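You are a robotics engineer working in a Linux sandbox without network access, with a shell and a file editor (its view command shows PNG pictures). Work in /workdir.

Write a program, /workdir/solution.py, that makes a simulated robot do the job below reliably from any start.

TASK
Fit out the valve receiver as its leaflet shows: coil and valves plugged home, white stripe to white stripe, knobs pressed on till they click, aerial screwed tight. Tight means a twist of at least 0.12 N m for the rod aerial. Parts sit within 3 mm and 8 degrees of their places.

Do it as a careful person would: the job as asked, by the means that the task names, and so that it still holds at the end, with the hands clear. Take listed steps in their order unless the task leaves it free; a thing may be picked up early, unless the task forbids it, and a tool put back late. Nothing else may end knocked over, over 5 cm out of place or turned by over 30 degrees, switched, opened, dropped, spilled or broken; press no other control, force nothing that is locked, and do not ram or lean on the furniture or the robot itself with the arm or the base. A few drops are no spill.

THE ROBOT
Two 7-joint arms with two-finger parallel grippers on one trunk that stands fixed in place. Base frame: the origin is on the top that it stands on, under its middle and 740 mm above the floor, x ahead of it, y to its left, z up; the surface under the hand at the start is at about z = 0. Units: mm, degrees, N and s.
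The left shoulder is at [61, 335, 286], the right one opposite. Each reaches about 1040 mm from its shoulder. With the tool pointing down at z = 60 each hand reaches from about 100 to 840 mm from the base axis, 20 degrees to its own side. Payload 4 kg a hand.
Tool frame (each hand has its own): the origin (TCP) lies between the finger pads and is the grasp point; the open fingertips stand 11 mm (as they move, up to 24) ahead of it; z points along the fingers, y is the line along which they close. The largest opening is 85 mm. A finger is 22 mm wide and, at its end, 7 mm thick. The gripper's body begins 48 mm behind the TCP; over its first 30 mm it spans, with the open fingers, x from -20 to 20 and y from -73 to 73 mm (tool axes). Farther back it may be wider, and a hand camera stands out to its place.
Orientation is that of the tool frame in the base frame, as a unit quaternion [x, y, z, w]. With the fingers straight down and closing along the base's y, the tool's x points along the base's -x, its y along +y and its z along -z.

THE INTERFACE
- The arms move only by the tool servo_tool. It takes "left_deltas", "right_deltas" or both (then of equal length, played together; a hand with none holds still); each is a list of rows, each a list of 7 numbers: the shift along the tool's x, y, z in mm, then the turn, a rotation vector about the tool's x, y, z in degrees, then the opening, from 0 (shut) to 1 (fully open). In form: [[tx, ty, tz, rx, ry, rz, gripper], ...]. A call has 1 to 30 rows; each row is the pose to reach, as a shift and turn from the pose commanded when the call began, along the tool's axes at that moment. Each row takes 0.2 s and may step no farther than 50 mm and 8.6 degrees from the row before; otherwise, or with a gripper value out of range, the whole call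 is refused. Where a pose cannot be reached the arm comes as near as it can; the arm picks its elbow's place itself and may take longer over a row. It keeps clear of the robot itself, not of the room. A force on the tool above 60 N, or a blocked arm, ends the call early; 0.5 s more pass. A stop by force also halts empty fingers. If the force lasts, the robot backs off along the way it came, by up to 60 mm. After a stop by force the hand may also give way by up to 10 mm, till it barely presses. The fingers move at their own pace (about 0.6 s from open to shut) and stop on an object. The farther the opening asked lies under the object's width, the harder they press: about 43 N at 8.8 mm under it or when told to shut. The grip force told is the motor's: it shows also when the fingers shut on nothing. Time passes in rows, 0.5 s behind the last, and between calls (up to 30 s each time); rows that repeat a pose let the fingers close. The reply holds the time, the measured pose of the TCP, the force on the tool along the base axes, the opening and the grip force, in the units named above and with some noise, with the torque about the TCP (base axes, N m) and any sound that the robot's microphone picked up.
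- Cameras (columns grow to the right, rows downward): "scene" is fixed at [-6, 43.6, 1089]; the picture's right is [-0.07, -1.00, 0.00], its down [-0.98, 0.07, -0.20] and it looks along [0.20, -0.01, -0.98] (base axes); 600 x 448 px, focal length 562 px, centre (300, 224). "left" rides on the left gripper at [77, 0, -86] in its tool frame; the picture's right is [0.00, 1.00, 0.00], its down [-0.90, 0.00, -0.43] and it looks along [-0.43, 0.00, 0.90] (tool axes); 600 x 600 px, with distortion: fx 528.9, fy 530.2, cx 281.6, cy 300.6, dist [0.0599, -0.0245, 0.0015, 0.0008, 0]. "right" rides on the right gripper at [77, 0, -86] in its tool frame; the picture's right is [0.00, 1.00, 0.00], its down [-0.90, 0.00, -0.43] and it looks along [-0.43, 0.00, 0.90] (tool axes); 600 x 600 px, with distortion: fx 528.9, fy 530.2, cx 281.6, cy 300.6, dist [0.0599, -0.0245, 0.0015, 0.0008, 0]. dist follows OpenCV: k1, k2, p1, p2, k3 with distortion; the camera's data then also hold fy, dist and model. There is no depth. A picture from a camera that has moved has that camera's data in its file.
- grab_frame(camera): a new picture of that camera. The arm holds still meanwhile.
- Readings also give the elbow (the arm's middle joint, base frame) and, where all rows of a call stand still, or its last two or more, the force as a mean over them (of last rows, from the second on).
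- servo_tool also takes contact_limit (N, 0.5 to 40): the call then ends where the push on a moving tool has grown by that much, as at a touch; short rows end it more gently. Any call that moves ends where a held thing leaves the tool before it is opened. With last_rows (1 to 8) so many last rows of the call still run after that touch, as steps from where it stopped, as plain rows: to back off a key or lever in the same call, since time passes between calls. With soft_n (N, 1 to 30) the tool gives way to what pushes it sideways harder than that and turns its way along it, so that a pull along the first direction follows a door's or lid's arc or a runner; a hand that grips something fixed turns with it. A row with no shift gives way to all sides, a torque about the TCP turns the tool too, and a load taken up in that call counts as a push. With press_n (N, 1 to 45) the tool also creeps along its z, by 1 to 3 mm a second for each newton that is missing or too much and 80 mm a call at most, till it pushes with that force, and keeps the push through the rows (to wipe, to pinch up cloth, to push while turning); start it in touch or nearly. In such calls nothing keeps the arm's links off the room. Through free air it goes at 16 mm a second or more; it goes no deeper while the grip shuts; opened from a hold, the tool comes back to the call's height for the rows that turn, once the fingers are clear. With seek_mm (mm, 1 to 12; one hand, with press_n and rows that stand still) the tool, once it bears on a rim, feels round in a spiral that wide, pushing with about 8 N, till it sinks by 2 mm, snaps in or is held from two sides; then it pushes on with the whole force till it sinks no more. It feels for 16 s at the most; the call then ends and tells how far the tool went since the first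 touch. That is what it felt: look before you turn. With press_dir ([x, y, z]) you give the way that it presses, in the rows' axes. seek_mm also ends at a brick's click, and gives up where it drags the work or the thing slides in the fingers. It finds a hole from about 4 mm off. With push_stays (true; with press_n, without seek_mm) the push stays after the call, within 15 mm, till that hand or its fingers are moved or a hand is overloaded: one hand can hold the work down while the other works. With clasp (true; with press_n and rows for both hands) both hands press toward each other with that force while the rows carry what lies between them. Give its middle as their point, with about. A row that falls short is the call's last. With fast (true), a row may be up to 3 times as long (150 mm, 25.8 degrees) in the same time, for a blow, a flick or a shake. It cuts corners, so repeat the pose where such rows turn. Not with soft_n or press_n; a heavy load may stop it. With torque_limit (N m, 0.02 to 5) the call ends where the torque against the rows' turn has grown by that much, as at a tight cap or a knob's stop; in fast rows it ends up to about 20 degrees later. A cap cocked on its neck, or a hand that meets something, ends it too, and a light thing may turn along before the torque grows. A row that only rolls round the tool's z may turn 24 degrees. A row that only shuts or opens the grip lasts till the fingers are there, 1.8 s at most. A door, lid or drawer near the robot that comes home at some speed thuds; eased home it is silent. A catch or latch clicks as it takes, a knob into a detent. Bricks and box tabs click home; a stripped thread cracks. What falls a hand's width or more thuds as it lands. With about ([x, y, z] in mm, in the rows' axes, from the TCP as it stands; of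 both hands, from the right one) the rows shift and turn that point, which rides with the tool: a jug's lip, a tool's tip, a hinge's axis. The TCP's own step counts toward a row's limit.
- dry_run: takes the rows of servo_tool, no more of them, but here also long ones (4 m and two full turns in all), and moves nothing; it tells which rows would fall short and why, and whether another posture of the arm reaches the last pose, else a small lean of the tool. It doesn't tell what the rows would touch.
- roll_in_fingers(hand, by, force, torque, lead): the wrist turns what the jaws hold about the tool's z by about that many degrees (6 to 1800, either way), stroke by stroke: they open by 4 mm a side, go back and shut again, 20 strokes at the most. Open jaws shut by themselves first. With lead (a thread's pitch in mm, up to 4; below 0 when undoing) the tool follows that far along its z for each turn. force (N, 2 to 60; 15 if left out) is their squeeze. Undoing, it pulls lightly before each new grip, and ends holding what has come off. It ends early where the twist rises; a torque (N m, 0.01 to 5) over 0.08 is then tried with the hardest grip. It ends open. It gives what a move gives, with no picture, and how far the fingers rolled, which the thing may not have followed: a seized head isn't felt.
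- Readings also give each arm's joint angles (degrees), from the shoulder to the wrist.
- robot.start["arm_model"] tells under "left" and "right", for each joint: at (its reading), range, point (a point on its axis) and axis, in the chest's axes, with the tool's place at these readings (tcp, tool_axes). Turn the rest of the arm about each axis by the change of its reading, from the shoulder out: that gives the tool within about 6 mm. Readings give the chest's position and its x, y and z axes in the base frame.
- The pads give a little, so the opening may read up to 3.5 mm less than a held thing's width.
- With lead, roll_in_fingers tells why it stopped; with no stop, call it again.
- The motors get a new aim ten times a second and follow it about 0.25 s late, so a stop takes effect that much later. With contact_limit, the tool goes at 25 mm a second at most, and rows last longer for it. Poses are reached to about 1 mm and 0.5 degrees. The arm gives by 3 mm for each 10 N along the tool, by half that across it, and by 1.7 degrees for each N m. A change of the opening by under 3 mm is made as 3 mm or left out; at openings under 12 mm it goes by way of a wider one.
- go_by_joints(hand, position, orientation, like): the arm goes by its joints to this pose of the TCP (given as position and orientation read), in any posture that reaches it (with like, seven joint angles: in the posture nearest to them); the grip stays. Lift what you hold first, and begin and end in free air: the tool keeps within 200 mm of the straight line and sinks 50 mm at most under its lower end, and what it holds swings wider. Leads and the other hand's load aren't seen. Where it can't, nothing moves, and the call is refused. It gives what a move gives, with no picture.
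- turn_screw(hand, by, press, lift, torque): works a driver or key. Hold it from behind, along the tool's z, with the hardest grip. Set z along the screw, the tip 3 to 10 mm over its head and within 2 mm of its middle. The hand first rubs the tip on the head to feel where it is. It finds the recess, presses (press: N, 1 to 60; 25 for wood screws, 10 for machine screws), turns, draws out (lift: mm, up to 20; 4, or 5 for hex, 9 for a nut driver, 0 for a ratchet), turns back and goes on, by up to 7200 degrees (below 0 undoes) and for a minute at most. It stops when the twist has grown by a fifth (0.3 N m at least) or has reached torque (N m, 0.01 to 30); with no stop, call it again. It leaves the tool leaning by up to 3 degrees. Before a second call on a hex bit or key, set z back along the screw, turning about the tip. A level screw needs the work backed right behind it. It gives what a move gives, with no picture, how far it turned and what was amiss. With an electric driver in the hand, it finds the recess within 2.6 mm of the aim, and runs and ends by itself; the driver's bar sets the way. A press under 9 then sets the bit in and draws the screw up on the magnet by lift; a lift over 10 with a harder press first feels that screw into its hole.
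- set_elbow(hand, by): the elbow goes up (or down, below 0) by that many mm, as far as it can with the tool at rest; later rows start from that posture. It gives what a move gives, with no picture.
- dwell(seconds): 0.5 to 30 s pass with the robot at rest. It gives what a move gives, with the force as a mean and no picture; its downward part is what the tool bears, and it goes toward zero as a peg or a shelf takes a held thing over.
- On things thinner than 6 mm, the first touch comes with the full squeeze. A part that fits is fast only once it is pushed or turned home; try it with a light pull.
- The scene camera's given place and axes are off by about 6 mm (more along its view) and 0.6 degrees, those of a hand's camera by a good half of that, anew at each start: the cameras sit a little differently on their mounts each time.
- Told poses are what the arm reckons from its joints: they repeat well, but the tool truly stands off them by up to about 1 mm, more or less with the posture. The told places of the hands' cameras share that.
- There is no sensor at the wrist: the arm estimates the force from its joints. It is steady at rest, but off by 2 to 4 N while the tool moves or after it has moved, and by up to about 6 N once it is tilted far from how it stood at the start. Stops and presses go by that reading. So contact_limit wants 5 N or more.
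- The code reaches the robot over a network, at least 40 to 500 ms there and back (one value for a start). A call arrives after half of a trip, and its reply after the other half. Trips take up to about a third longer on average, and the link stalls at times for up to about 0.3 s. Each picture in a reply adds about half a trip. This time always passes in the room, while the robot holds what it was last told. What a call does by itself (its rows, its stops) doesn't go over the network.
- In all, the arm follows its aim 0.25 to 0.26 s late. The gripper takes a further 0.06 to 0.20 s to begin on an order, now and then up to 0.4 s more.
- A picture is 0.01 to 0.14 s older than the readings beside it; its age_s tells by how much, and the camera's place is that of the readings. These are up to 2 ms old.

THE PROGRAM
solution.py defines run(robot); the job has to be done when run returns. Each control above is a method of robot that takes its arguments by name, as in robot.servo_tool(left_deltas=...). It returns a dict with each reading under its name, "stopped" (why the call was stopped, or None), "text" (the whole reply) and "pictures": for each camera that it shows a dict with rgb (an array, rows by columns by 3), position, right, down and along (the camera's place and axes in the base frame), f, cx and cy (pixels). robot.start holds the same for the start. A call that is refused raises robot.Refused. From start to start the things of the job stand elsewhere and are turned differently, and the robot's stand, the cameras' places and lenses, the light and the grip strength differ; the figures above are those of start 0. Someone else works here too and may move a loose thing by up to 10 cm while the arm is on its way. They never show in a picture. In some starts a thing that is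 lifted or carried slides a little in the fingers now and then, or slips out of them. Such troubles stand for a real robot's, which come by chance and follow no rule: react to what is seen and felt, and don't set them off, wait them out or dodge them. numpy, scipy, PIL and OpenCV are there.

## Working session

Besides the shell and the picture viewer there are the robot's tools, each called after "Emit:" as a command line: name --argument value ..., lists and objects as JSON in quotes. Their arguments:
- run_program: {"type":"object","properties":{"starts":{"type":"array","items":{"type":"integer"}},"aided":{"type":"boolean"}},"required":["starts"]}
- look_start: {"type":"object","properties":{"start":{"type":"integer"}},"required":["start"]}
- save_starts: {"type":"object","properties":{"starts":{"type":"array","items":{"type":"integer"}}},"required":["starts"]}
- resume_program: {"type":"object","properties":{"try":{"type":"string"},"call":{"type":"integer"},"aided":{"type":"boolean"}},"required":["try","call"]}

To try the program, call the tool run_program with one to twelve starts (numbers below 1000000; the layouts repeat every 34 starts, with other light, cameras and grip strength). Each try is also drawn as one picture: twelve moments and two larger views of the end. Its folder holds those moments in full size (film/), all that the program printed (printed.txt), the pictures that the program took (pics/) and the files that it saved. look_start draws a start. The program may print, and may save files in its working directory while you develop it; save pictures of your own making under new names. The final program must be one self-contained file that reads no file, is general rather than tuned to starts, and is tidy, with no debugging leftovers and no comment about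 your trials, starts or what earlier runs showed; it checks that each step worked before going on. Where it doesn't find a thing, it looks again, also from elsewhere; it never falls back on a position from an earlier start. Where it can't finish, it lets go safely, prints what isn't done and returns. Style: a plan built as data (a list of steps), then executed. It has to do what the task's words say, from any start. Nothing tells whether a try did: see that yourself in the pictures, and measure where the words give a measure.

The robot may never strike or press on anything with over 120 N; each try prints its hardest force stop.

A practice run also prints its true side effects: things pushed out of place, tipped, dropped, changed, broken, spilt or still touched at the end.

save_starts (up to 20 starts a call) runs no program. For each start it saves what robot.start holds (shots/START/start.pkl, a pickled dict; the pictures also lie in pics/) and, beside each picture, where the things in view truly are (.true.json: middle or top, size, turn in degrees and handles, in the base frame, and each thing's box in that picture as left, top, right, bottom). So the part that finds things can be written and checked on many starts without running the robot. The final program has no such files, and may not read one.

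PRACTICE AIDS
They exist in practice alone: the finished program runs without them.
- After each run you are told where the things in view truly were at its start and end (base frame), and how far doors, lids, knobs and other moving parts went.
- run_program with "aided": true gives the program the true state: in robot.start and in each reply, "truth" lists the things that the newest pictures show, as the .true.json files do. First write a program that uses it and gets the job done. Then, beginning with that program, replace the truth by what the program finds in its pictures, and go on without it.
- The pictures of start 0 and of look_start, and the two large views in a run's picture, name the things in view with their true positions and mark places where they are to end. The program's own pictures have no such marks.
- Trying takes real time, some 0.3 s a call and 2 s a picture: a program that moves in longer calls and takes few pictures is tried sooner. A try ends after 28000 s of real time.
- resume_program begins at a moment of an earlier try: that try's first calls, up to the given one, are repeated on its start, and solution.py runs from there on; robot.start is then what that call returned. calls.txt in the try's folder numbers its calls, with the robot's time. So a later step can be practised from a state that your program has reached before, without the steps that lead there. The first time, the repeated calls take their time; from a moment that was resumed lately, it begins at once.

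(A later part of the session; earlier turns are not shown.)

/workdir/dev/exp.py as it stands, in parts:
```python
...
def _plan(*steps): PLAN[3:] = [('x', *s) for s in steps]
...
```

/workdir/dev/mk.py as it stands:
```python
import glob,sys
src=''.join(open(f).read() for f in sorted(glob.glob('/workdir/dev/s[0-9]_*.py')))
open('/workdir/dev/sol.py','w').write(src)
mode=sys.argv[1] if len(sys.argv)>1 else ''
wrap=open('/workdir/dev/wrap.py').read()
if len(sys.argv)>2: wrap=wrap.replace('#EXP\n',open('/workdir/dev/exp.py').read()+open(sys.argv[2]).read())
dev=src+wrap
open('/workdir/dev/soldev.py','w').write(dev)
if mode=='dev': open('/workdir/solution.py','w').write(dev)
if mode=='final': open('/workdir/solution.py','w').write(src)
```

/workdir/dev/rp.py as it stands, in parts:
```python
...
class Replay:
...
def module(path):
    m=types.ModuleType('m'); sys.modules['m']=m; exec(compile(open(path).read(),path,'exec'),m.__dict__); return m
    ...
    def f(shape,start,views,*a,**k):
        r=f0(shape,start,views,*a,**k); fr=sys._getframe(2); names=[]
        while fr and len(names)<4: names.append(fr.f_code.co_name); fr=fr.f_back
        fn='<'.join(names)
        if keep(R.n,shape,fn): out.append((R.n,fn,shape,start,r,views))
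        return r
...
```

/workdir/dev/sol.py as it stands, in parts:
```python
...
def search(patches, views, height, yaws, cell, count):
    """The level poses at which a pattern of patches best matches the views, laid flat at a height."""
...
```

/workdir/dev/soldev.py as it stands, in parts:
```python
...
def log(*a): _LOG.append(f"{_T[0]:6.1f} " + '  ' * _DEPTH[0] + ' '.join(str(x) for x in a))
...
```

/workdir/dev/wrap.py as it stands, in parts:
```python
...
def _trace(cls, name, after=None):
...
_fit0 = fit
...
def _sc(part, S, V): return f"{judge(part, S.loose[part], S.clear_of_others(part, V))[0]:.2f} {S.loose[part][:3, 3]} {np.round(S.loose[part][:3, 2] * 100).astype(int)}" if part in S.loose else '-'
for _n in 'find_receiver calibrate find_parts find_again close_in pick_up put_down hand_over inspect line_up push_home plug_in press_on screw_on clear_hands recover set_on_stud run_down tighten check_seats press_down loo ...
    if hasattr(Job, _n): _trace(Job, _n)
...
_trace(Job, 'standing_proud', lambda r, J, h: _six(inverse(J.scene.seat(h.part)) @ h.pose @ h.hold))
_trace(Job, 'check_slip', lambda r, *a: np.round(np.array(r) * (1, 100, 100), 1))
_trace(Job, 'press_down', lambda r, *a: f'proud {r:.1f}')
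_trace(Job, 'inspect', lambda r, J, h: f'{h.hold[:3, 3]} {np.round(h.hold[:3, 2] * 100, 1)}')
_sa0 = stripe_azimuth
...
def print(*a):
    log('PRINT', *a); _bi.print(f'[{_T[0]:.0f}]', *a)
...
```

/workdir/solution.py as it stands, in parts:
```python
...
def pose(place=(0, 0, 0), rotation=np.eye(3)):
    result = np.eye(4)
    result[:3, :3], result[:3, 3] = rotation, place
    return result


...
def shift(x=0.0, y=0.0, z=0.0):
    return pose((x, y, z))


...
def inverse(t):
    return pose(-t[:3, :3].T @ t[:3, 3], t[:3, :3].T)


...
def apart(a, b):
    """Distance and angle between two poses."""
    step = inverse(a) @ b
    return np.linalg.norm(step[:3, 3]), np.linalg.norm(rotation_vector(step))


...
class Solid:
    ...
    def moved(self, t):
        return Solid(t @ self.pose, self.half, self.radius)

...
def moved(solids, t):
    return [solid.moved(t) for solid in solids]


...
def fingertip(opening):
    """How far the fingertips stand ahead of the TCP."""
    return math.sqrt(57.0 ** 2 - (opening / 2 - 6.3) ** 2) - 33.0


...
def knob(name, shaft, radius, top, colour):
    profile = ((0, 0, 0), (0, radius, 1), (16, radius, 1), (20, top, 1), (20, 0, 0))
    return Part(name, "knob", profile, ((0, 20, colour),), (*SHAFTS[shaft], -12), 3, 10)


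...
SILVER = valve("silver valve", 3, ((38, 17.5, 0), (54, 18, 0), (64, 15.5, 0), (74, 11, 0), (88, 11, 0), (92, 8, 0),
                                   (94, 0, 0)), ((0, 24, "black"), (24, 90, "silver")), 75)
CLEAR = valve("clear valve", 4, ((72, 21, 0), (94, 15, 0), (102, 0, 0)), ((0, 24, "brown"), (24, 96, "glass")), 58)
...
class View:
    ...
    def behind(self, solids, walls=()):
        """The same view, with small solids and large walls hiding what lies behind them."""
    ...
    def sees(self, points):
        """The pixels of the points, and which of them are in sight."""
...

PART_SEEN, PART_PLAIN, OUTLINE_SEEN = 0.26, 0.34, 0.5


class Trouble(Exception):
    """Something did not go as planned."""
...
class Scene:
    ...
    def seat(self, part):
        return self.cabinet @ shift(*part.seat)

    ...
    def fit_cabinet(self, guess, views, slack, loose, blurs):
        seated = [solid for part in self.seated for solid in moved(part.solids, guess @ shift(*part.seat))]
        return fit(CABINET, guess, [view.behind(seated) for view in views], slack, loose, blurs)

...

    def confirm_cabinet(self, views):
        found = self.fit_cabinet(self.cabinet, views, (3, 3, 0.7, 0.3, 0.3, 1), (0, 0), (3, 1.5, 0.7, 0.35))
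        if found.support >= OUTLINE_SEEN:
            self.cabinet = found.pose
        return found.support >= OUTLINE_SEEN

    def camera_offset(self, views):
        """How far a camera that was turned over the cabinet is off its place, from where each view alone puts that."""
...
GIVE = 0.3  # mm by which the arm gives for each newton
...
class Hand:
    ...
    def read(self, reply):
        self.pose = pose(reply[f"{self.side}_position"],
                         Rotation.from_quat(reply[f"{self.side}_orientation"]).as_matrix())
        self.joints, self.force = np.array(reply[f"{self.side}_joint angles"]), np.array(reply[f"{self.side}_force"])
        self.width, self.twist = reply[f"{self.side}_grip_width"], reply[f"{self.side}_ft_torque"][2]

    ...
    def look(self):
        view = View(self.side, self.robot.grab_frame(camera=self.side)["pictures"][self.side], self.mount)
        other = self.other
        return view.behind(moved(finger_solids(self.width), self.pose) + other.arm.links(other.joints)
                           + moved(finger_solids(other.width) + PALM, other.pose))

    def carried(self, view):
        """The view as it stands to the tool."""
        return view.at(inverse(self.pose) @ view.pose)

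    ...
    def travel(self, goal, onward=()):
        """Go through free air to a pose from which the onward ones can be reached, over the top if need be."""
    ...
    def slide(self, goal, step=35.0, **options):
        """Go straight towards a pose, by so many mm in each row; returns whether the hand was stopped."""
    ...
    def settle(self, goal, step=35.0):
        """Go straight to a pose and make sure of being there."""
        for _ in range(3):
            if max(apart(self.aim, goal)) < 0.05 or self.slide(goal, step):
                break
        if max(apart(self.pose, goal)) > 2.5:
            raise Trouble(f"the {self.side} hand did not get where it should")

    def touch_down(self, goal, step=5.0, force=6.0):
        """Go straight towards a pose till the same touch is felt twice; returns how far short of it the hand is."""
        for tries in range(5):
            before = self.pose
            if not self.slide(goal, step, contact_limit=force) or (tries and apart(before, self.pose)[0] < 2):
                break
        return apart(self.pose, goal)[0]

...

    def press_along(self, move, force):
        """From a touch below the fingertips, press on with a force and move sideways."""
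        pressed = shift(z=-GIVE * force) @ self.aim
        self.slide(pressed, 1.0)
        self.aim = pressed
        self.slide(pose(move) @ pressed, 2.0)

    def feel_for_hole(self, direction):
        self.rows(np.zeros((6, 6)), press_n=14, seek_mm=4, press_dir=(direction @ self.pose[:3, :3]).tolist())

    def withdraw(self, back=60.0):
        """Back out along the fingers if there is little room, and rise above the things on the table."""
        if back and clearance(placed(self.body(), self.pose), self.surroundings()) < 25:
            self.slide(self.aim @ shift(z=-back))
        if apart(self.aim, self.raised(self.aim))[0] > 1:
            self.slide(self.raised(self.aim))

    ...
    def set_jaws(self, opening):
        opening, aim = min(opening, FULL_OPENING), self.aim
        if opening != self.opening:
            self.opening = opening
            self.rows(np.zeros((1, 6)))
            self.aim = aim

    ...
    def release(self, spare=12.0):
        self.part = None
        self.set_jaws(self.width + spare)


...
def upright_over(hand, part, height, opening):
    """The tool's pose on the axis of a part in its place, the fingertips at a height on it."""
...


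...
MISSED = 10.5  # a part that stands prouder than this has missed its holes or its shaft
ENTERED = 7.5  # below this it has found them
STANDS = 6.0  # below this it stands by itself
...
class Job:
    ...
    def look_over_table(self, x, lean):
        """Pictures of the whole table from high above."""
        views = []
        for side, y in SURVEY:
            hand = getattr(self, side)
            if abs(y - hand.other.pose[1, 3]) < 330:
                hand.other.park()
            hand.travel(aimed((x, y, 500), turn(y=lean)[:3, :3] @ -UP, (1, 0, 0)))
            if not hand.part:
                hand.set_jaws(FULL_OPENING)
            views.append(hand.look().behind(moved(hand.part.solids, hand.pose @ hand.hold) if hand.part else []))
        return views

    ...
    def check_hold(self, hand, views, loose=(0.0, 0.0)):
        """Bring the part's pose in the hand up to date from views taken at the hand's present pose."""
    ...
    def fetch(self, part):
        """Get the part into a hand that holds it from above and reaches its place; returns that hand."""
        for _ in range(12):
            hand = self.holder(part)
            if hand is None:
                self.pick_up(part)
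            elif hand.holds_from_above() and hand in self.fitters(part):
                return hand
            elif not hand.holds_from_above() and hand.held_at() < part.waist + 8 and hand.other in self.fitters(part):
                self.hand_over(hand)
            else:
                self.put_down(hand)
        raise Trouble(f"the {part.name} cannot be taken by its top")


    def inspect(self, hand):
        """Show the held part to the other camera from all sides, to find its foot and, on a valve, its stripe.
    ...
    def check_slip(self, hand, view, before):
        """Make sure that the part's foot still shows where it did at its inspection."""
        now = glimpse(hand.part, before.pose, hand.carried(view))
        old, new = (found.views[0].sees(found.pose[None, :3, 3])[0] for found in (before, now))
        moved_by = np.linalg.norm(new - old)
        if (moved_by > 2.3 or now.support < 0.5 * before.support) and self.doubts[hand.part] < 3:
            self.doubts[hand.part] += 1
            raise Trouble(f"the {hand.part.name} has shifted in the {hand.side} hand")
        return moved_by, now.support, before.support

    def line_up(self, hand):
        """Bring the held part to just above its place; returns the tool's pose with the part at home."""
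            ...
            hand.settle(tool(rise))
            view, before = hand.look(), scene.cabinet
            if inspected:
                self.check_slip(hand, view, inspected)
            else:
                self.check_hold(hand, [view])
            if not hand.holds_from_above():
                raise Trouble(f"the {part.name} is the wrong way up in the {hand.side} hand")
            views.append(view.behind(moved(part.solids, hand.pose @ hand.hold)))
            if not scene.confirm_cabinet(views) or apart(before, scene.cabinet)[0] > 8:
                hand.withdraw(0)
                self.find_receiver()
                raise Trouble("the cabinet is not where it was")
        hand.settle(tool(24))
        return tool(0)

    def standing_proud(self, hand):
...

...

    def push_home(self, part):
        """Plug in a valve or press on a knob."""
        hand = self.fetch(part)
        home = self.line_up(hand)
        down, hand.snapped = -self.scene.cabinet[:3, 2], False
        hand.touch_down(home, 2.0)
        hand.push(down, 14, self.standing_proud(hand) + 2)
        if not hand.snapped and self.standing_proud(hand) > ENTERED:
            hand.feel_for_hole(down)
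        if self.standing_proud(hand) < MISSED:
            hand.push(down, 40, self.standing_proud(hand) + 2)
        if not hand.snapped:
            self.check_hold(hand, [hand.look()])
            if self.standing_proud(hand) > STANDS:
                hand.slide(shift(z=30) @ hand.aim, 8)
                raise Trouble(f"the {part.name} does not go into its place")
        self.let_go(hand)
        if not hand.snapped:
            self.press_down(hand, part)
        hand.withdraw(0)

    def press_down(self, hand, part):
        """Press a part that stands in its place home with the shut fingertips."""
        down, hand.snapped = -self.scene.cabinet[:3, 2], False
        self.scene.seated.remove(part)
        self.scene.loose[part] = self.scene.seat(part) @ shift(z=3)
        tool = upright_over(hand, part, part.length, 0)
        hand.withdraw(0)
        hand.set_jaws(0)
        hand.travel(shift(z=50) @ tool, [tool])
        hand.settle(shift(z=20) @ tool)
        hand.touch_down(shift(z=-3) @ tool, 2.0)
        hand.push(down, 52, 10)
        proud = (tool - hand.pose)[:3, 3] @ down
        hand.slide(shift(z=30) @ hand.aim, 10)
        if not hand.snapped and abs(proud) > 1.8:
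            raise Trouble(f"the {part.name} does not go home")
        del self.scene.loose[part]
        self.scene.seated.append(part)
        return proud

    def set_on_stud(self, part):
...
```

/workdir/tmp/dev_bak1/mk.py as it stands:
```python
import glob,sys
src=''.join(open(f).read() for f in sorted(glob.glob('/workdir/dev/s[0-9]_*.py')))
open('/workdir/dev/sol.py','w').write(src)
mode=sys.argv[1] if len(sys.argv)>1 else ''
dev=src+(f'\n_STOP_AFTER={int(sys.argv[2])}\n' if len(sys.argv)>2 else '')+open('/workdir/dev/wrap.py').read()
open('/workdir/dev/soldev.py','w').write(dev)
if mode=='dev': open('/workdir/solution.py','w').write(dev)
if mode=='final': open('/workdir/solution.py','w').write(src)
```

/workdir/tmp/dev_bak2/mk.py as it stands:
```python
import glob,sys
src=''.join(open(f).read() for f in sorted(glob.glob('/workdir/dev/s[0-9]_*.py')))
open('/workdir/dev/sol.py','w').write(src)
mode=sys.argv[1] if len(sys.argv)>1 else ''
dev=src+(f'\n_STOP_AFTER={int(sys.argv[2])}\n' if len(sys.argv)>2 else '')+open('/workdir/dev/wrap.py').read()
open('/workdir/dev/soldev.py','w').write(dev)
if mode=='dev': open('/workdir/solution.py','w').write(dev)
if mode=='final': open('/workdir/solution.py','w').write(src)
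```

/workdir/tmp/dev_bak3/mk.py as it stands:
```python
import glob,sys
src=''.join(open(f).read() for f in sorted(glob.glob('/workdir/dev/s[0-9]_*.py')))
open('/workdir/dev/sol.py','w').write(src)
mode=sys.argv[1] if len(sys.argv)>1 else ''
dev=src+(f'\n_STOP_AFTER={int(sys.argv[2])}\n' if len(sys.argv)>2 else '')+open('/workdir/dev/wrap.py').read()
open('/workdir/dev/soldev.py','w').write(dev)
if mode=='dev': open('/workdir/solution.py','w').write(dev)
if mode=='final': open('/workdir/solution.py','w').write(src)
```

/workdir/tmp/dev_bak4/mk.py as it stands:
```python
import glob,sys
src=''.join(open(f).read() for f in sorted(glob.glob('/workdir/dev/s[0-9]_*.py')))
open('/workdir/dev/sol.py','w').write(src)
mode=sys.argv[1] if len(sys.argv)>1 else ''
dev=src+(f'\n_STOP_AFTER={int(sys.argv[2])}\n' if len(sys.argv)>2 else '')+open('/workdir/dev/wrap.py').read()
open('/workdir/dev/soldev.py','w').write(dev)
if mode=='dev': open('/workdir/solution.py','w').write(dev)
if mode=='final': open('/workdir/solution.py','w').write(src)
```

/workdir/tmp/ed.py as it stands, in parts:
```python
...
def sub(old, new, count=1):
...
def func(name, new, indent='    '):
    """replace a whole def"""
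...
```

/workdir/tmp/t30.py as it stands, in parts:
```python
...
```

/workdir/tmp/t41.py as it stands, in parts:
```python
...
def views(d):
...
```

```bash
cd /workdir && rm -rf tmp/dev_bak5 && cp -r dev tmp/dev_bak5 && cat tmp/ed.py && cd tmp && cat > e50.py <<'E'
from ed import *
sub('''    def confirm_cabinet(self, views):
        found = self.fit_cabinet(self.cabinet, views, (3, 3, 0.7, 0.3, 0.3, 1), (0, 0), (3, 1.5, 0.7, 0.35))
''','''    def confirm_cabinet(self, views):
        """Whether the cabinet still shows where it was; where it has shifted, it may have rocked as well."""
        for slack in ((3, 3, 0.7, 0.3, 0.3, 1), (3, 3, 2, 2, 2, 1)):
            found = self.fit_cabinet(self.cabinet, views, slack, (0, 0), (3, 1.5, 0.7, 0.35))
            if apart(self.cabinet, found.pose)[0] < SHIFTED:
                break
''')
sub('''PART_SEEN, PART_PLAIN, OUTLINE_SEEN = 0.26, 0.34, 0.5
''','''PART_SEEN, PART_PLAIN, OUTLINE_SEEN = 0.26, 0.34, 0.5
SHIFTED = 1.2  # mm, more than two sights of a thing at rest differ by
''')
sub('''    def carried(self, view):''','''    def past_load(self, view):
        """The view with the held part hiding what lies behind it."""
        return view.behind(moved(self.part.solids, self.pose @ self.hold) if self.part else [])

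    def carried(self, view):''')
sub('''hand.look().behind(moved(hand.part.solids, hand.pose @ hand.hold) if hand.part else [])''','hand.past_load(hand.look())')
sub('''view.behind(moved(part.solids, hand.pose @ hand.hold))''','hand.past_load(view)')
func('push','''    def strain(self, goal, step):
        """Aim at a pose that the hand may be kept from reaching; returns whether it was stopped."""
        stopped = self.slide(goal, step)
        if not stopped:
            self.aim = goal
        return stopped

    def push(self, direction, force, reach):
        """Push ever harder till something snaps, the force is met or the reach is used up.

        The arm bends aside under the load, so the aim yields to what is felt across the push.
        """
        start = self.pose
        for _ in range(14):
            missing, across = force + self.force @ direction, self.force - (self.force @ direction) * direction
            if self.snapped or missing < 2.5 or (self.pose - start)[:3, 3] @ direction > reach:
                return
            step = min(4.0, GIVE * missing) * direction + GIVE / 2 * across * (np.linalg.norm(across) > 3.5)
            if self.strain(pose(step) @ self.aim, 1.5):
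                return

    def ease_off(self, direction):
        lead = (self.aim - self.pose)[:3, 3] @ direction
        if lead > 1:
            self.strain(pose((1 - lead) * direction) @ self.aim, 4.0)
''',4)
func('press_along','''    def press_along(self, move, force):
        """From a touch below the fingertips, press on with a force and move sideways."""
        self.strain(shift(z=-GIVE * force) @ self.aim, 1.0)
        self.slide(pose(move) @ self.aim, 2.0)
''',4)
func('let_go','''    def bear_down(self, hand, forces, reach):
        """Push into the cabinet with one force after another till something snaps, then ease off.

        A cabinet that overhangs the board rocks under the load, and the hand has to go along with it.
        """
        scene, down = self.scene, -self.scene.cabinet[:3, 2]
        for force in forces:
            before = scene.cabinet
            hand.push(down, force, reach)
            if hand.snapped:
                break
            scene.confirm_cabinet([hand.past_load(hand.look())])
            if apart(before, scene.cabinet)[0] > SHIFTED:
                along = scene.cabinet @ inverse(before) @ hand.aim
                hand.strain(pose((hand.aim - along)[:3, 3] @ down * down) @ along, 2.0)
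        hand.ease_off(down)

    def let_go(self, hand):
        self.scene.seated.append(hand.part)
        hand.release()
        hand.slide(shift(z=30) @ hand.aim, 10)
        hand.withdraw(0)
        self.scene.confirm_cabinet([hand.look()])
''',4)
func('push_home','''    def push_home(self, part):
        """Plug in a valve or press on a knob."""
        hand = self.fetch(part)
        home = self.line_up(hand)
        hand.snapped = False
        hand.touch_down(home, 2.0)
        self.bear_down(hand, [14], self.standing_proud(hand) + 5)
        if not hand.snapped and self.standing_proud(hand) > ENTERED:
            hand.feel_for_hole(-self.scene.cabinet[:3, 2])
        if not hand.snapped and self.standing_proud(hand) < MISSED:
            self.bear_down(hand, [26, 34, 40], self.standing_proud(hand) + 5)
        if not hand.snapped:
            self.check_hold(hand, [hand.look()])
            if self.standing_proud(hand) > STANDS:
                hand.slide(shift(z=30) @ hand.aim, 8)
                raise Trouble(f"the {part.name} does not go into its place")
        self.let_go(hand)
        if not hand.snapped:
            self.press_down(hand, part)
''',4)
func('press_down','''    def press_down(self, hand, part):
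        """Press a part that stands in its place home with the shut fingertips."""
        scene = self.scene
        scene.seated.remove(part)
        scene.loose[part] = scene.seat(part) @ shift(z=3)
        tool = upright_over(hand, part, part.length, 0)
        hand.set_jaws(0)
        hand.travel(shift(z=50) @ tool, [tool])
        hand.settle(shift(z=20) @ tool)
        hand.touch_down(shift(z=-3) @ tool, 2.0)
        self.bear_down(hand, [14, 30, 44, 52], 10)
        proud = (inverse(scene.seat(part)) @ hand.pose)[2, 3] - fingertip(0) - part.length
        hand.slide(shift(z=30) @ hand.aim, 10)
        hand.withdraw(0)
        scene.confirm_cabinet([hand.look()])
        if not hand.snapped and abs(proud) > 1.8:
            raise Trouble(f"the {part.name} does not go home")
        del scene.loose[part]
        scene.seated.append(part)
''',4)
sub('''        return moved_by, now.support, before.support
''','')
sub('''cannot be taken by its top")


''','''cannot be taken by its top")

''')
sub('(24, 90, "silver")), 75)','(24, 90, "silver")), 31)')
E
python e50.py && cd .. && python - <<'E'
s=open('dev/wrap.py').read()
s=s.replace("""_trace(Job, 'check_slip', lambda r, *a: np.round(np.array(r) * (1, 100, 100), 1))
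_trace(Job, 'press_down', lambda r, *a: f'proud {r:.1f}')
""","""def _slip(r, J, h, view, before):
    now = _fit0.last; old, new = (f.views[0].sees(f.pose[None, :3, 3])[0] for f in (before, now))
    return f'{np.linalg.norm(new - old):.1f} {now.support:.2f} {before.support:.2f}'
_trace(Job, 'check_slip', _slip)
_trace(Hand, 'ease_off', lambda r, h, d: f'fingertip height {(inverse(h.scene.cabinet) @ h.pose)[2, 3] - fingertip(h.width):.1f}')
""")
open('dev/wrap.py','w').write(s)
E
cat > tmp/exp1.py <<'E'
_plan((x_creep, SILVER), (P, SILVER))
E
python dev/mk.py dev tmp/exp1.py && python -c "
import sys; sys.path.insert(0,'dev')
from rp import *
m=module('solution.py'); print('ok')"
```

```text
import glob
def sub(old, new, count=1):
    hits = [f for f in sorted(glob.glob('/workdir/dev/s[0-9]_*.py')) + ['/workdir/dev/wrap.py'] if old in open(f).read()]
    assert len(hits) == 1, (hits, old[:80])
    s = open(hits[0]).read(); assert s.count(old) == count, (s.count(old), old[:80])
    open(hits[0], 'w').write(s.replace(old, new))
def func(name, new, indent='    '):
    """replace a whole def"""
    import re
    pat = re.compile(rf'^{indent}def {name}\(.*?(?=^\n*{indent}(?:def |@|# )|^\n*[^\s]|\Z)', re.S | re.M)
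    hits = [f for f in sorted(glob.glob('/workdir/dev/s[0-9]_*.py')) if pat.search(open(f).read())]
    assert len(hits) == 1, (hits, name)
    s = open(hits[0]).read(); assert len(pat.findall(s)) == 1, name
    m = pat.search(s); open(hits[0], 'w').write(s[:m.start()] + (new.strip('\n') + '\n' if new else '') + s[m.end():])Traceback (most recent call last):
  File "/workdir/tmp/e50.py", line 22, in <module>
    func('push','''    def strain(self, goal, step):
    ~~~~^^^^^^^^^^^^^^^^^^^^^^^^^^^^^^^^^^^^^^^^^^^^
            """Aim at a pose that the hand may be kept from reaching; returns whether it was stopped."""
            ^^^^^^^^^^^^^^^^^^^^^^^^^^^^^^^^^^^^^^^^^^^^^^^^^^^^^^^^^^^^^^^^^^^^^^^^^^^^^^^^^^^^^^^^^^^^
    ...<22 lines>...
                self.strain(pose((1 - lead) * direction) @ self.aim, 4.0)
                ^^^^^^^^^^^^^^^^^^^^^^^^^^^^^^^^^^^^^^^^^^^^^^^^^^^^^^^^^
    ''',4)
    ^^^^^^
  File "/workdir/tmp/ed.py", line 12, in func
    assert len(hits) == 1, (hits, name)
           ^^^^^^^^^^^^^^
AssertionError: ([], 'push')
bash: tmp/exp1.py: No such file or directory
python3.13: can't open file '/workdir/tmp/dev/mk.py': [Errno 2] No such file or directory
```

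```bash
cd /workdir && cp tmp/dev_bak5/s[0-9]_*.py dev/ && cd tmp && sed -i "s/^''',4)/''')/" e50.py && python e50.py && cd .. && python - <<'E'
s=open('dev/wrap.py').read()
s=s.replace("""_trace(Job, 'check_slip', lambda r, *a: np.round(np.array(r) * (1, 100, 100), 1))
_trace(Job, 'press_down', lambda r, *a: f'proud {r:.1f}')
""","""def _slip(r, J, h, view, before):
    now = _fit0.last; old, new = (f.views[0].sees(f.pose[None, :3, 3])[0] for f in (before, now))
    return f'{np.linalg.norm(new - old):.1f} {now.support:.2f} {before.support:.2f}'
_trace(Job, 'check_slip', _slip)
_trace(Hand, 'ease_off', lambda r, h, d: f'fingertip height {(inverse(h.scene.cabinet) @ h.pose)[2, 3] - fingertip(h.width):.1f}')
""")
open('dev/wrap.py','w').write(s)
E
cd /workdir; echo '_plan((x_creep, SILVER), (P, SILVER))' > tmp/exp1.py
python dev/mk.py dev tmp/exp1.py && python -c "
import sys; sys.path.insert(0,'dev')
from rp import *
m=module('solution.py'); print('ok', m.SILVER.crown)"; diff <(cat tmp/dev_bak5/s[0-9]_*.py) dev/sol.py | grep -c '^[<>]'
```

```text
ok 31
102
```

Emit:
run_program --starts '[10,13,17,9]'

```text
start 10: the program ran to its end; ended at 310 s after 114 calls; force stops 0; side effects: none; picture: runs/029_start10/film.png
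truly, at the start (base frame, mm): receiver cabinet middle [296.0, -108.0, 49.0], turned 134.0 degrees; green coil middle [407.0, -288.0, 25.0], turned -23.0 degrees; red valve middle [205.0, 168.0, 24.0], turned 21.0 degrees; gold valve middle [420.0, -472.0, 24.0], turned 25.0 degrees; silver valve middle [472.0, 166.0, 26.0], turned -127.0 degrees; clear valve middle [404.0, 192.0, 28.0], turned 143.0 degrees; small cream knob middle [339.0, 239.0, 19.0], turned 126.0 degrees; large orange knob middle [296.0, -507.0, 19.0], turned -98.0 degrees; rod aerial middle [281.0, -381.0, 88.0], turned 90.0 degrees; valve receiver leaflet middle [639.0, -216.0, 133.0], turned -90.0 degrees; beige work board middle [361.0, -136.0, 17.0], turned -90.0 degrees
truly, at the end (base frame, mm): receiver cabinet middle [296.0, -108.0, 49.0], turned 134.0 degrees; green coil middle [407.0, -288.0, 25.0], turned -23.0 degrees; red valve middle [205.0, 168.0, 24.0], turned 21.0 degrees; gold valve middle [420.0, -472.0, 24.0], turned 25.0 degrees; silver valve middle [229.0, -86.0, 129.0], turned 134.0 degrees; clear valve middle [404.0, 192.0, 28.0], turned 143.0 degrees; small cream knob middle [339.0, 239.0, 19.0], turned 126.0 degrees; large orange knob middle [296.0, -507.0, 19.0], turned -98.0 degrees; rod aerial middle [281.0, -381.0, 88.0], turned 90.0 degrees; beige work board middle [361.0, -136.0, 17.0], turned -90.0 degrees
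[310] The receiver is fitted out.
cpu 26 t 310

start 13: the program ran to its end; ended at 302 s after 113 calls; force stops 0; side effects: none; picture: runs/029_start13/film.png
truly, at the start (base frame, mm): receiver cabinet middle [289.0, -41.0, 49.0], turned -4.0 degrees; green coil middle [442.0, -295.0, 25.0], turned 2.0 degrees; red valve middle [195.0, 163.0, 24.0], turned -113.0 degrees; gold valve middle [350.0, -326.0, 24.0], turned 95.0 degrees; silver valve middle [307.0, 163.0, 26.0], turned -68.0 degrees; clear valve middle [260.0, 288.0, 28.0], turned -2.0 degrees; small cream knob middle [277.0, 333.0, 19.0], turned -166.0 degrees; large orange knob middle [236.0, -414.0, 19.0], turned -31.0 degrees; rod aerial middle [231.0, -281.0, 88.0], turned 90.0 degrees; valve receiver leaflet middle [587.0, -50.0, 133.0], turned -90.0 degrees; beige work board middle [311.0, -36.0, 17.0], turned -90.0 degrees
truly, at the end (base frame, mm): receiver cabinet middle [289.0, -41.0, 49.0], turned -4.0 degrees; green coil middle [442.0, -295.0, 25.0], turned 2.0 degrees; red valve middle [196.0, 164.0, 24.0], turned -113.0 degrees; gold valve middle [350.0, -326.0, 24.0], turned 96.0 degrees; silver valve middle [353.0, -11.0, 129.0], turned -4.0 degrees; clear valve middle [260.0, 288.0, 28.0], turned -2.0 degrees; small cream knob middle [277.0, 333.0, 19.0], turned -166.0 degrees; large orange knob middle [236.0, -414.0, 19.0], turned -31.0 degrees; rod aerial middle [231.0, -281.0, 88.0], turned 90.0 degrees; beige work board middle [311.0, -36.0, 17.0], turned -90.0 degrees; valve receiver leaflet middle [587.0, -50.0, 133.0], turned -90.0 degrees
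[302] The receiver is fitted out.
cpu 27 t 302

start 17: the program ran to its end; ended at 521 s after 161 calls; force stops 0; side effects: none; picture: runs/029_start17/film.png
truly, at the start (base frame, mm): receiver cabinet middle [321.0, 14.0, 49.0], turned -90.0 degrees; green coil middle [417.0, -124.0, 25.0], turned -176.0 degrees; red valve middle [139.0, 58.0, 24.0], turned 70.0 degrees; gold valve middle [440.0, 26.0, 24.0], turned 15.0 degrees; silver valve middle [437.0, 314.0, 26.0], turned 22.0 degrees; clear valve middle [390.0, 403.0, 25.0], turned 47.0 degrees; small cream knob middle [440.0, 155.0, 19.0], turned -53.0 degrees; large orange knob middle [322.0, -330.0, 19.0], turned -2.0 degrees; rod aerial middle [231.0, -231.0, 88.0], turned 90.0 degrees; valve receiver leaflet middle [592.0, 46.0, 133.0], turned -89.0 degrees; beige work board middle [311.0, 14.0, 17.0], turned -90.0 degrees
truly, at the end (base frame, mm): receiver cabinet middle [321.0, 14.0, 49.0], turned -90.0 degrees; green coil middle [417.0, -124.0, 25.0], turned -176.0 degrees; red valve middle [139.0, 58.0, 24.0], turned 70.0 degrees; gold valve middle [440.0, 26.0, 24.0], turned 16.0 degrees; silver valve middle [355.0, -48.0, 129.0], turned -90.0 degrees; clear valve middle [390.0, 404.0, 25.0], turned 47.0 degrees; small cream knob middle [440.0, 155.0, 19.0], turned -53.0 degrees; large orange knob middle [322.0, -330.0, 19.0], turned -2.0 degrees; rod aerial middle [231.0, -231.0, 88.0], turned 90.0 degrees; beige work board middle [311.0, 14.0, 17.0], turned -90.0 degrees; valve receiver leaflet middle [592.0, 46.0, 133.0], turned -89.0 degrees
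[323] Trouble: the silver valve has shifted in the right hand.
[379] Trouble: the silver valve has shifted in the right hand.
[433] Trouble: the silver valve has shifted in the right hand.
[520] The receiver is fitted out.
cpu 28 t 520

start 9: the program ran to its end; ended at 305 s after 110 calls; force stops 0; side effects: none; picture: runs/029_start9/film.png
truly, at the start (base frame, mm): receiver cabinet middle [360.0, -87.0, 49.0], turned 93.0 degrees; green coil middle [303.0, -443.0, 25.0], turned -176.0 degrees; red valve middle [208.0, 5.0, 24.0], turned 145.0 degrees; gold valve middle [356.0, -331.0, 61.0], turned -90.0 degrees; silver valve middle [491.0, 208.0, 26.0], turned 15.0 degrees; clear valve middle [361.0, 159.0, 70.0], turned -90.0 degrees; small cream knob middle [390.0, 261.0, 19.0], turned -142.0 degrees; large orange knob middle [385.0, -380.0, 19.0], turned 73.0 degrees; rod aerial middle [281.0, -331.0, 88.0], turned 90.0 degrees; valve receiver leaflet middle [640.0, -93.0, 133.0], turned -89.0 degrees; beige work board middle [361.0, -86.0, 17.0], turned -90.0 degrees
truly, at the end (base frame, mm): receiver cabinet middle [360.0, -87.0, 49.0], turned 93.0 degrees; green coil middle [303.0, -443.0, 25.0], turned -176.0 degrees; red valve middle [208.0, 5.0, 24.0], turned 145.0 degrees; gold valve middle [356.0, -331.0, 61.0], turned -90.0 degrees; silver valve middle [323.0, -26.0, 129.0], turned 93.0 degrees; clear valve middle [361.0, 159.0, 70.0], turned -90.0 degrees; small cream knob middle [390.0, 261.0, 19.0], turned -142.0 degrees; large orange knob middle [385.0, -379.0, 19.0], turned 73.0 degrees; rod aerial middle [281.0, -331.0, 88.0], turned 90.0 degrees; beige work board middle [361.0, -86.0, 17.0], turned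 -90.0 degrees; valve receiver leaflet middle [640.0, -93.0, 133.0], turned -89.0 degrees
[304] The receiver is fitted out.
cpu 26 t 304
```

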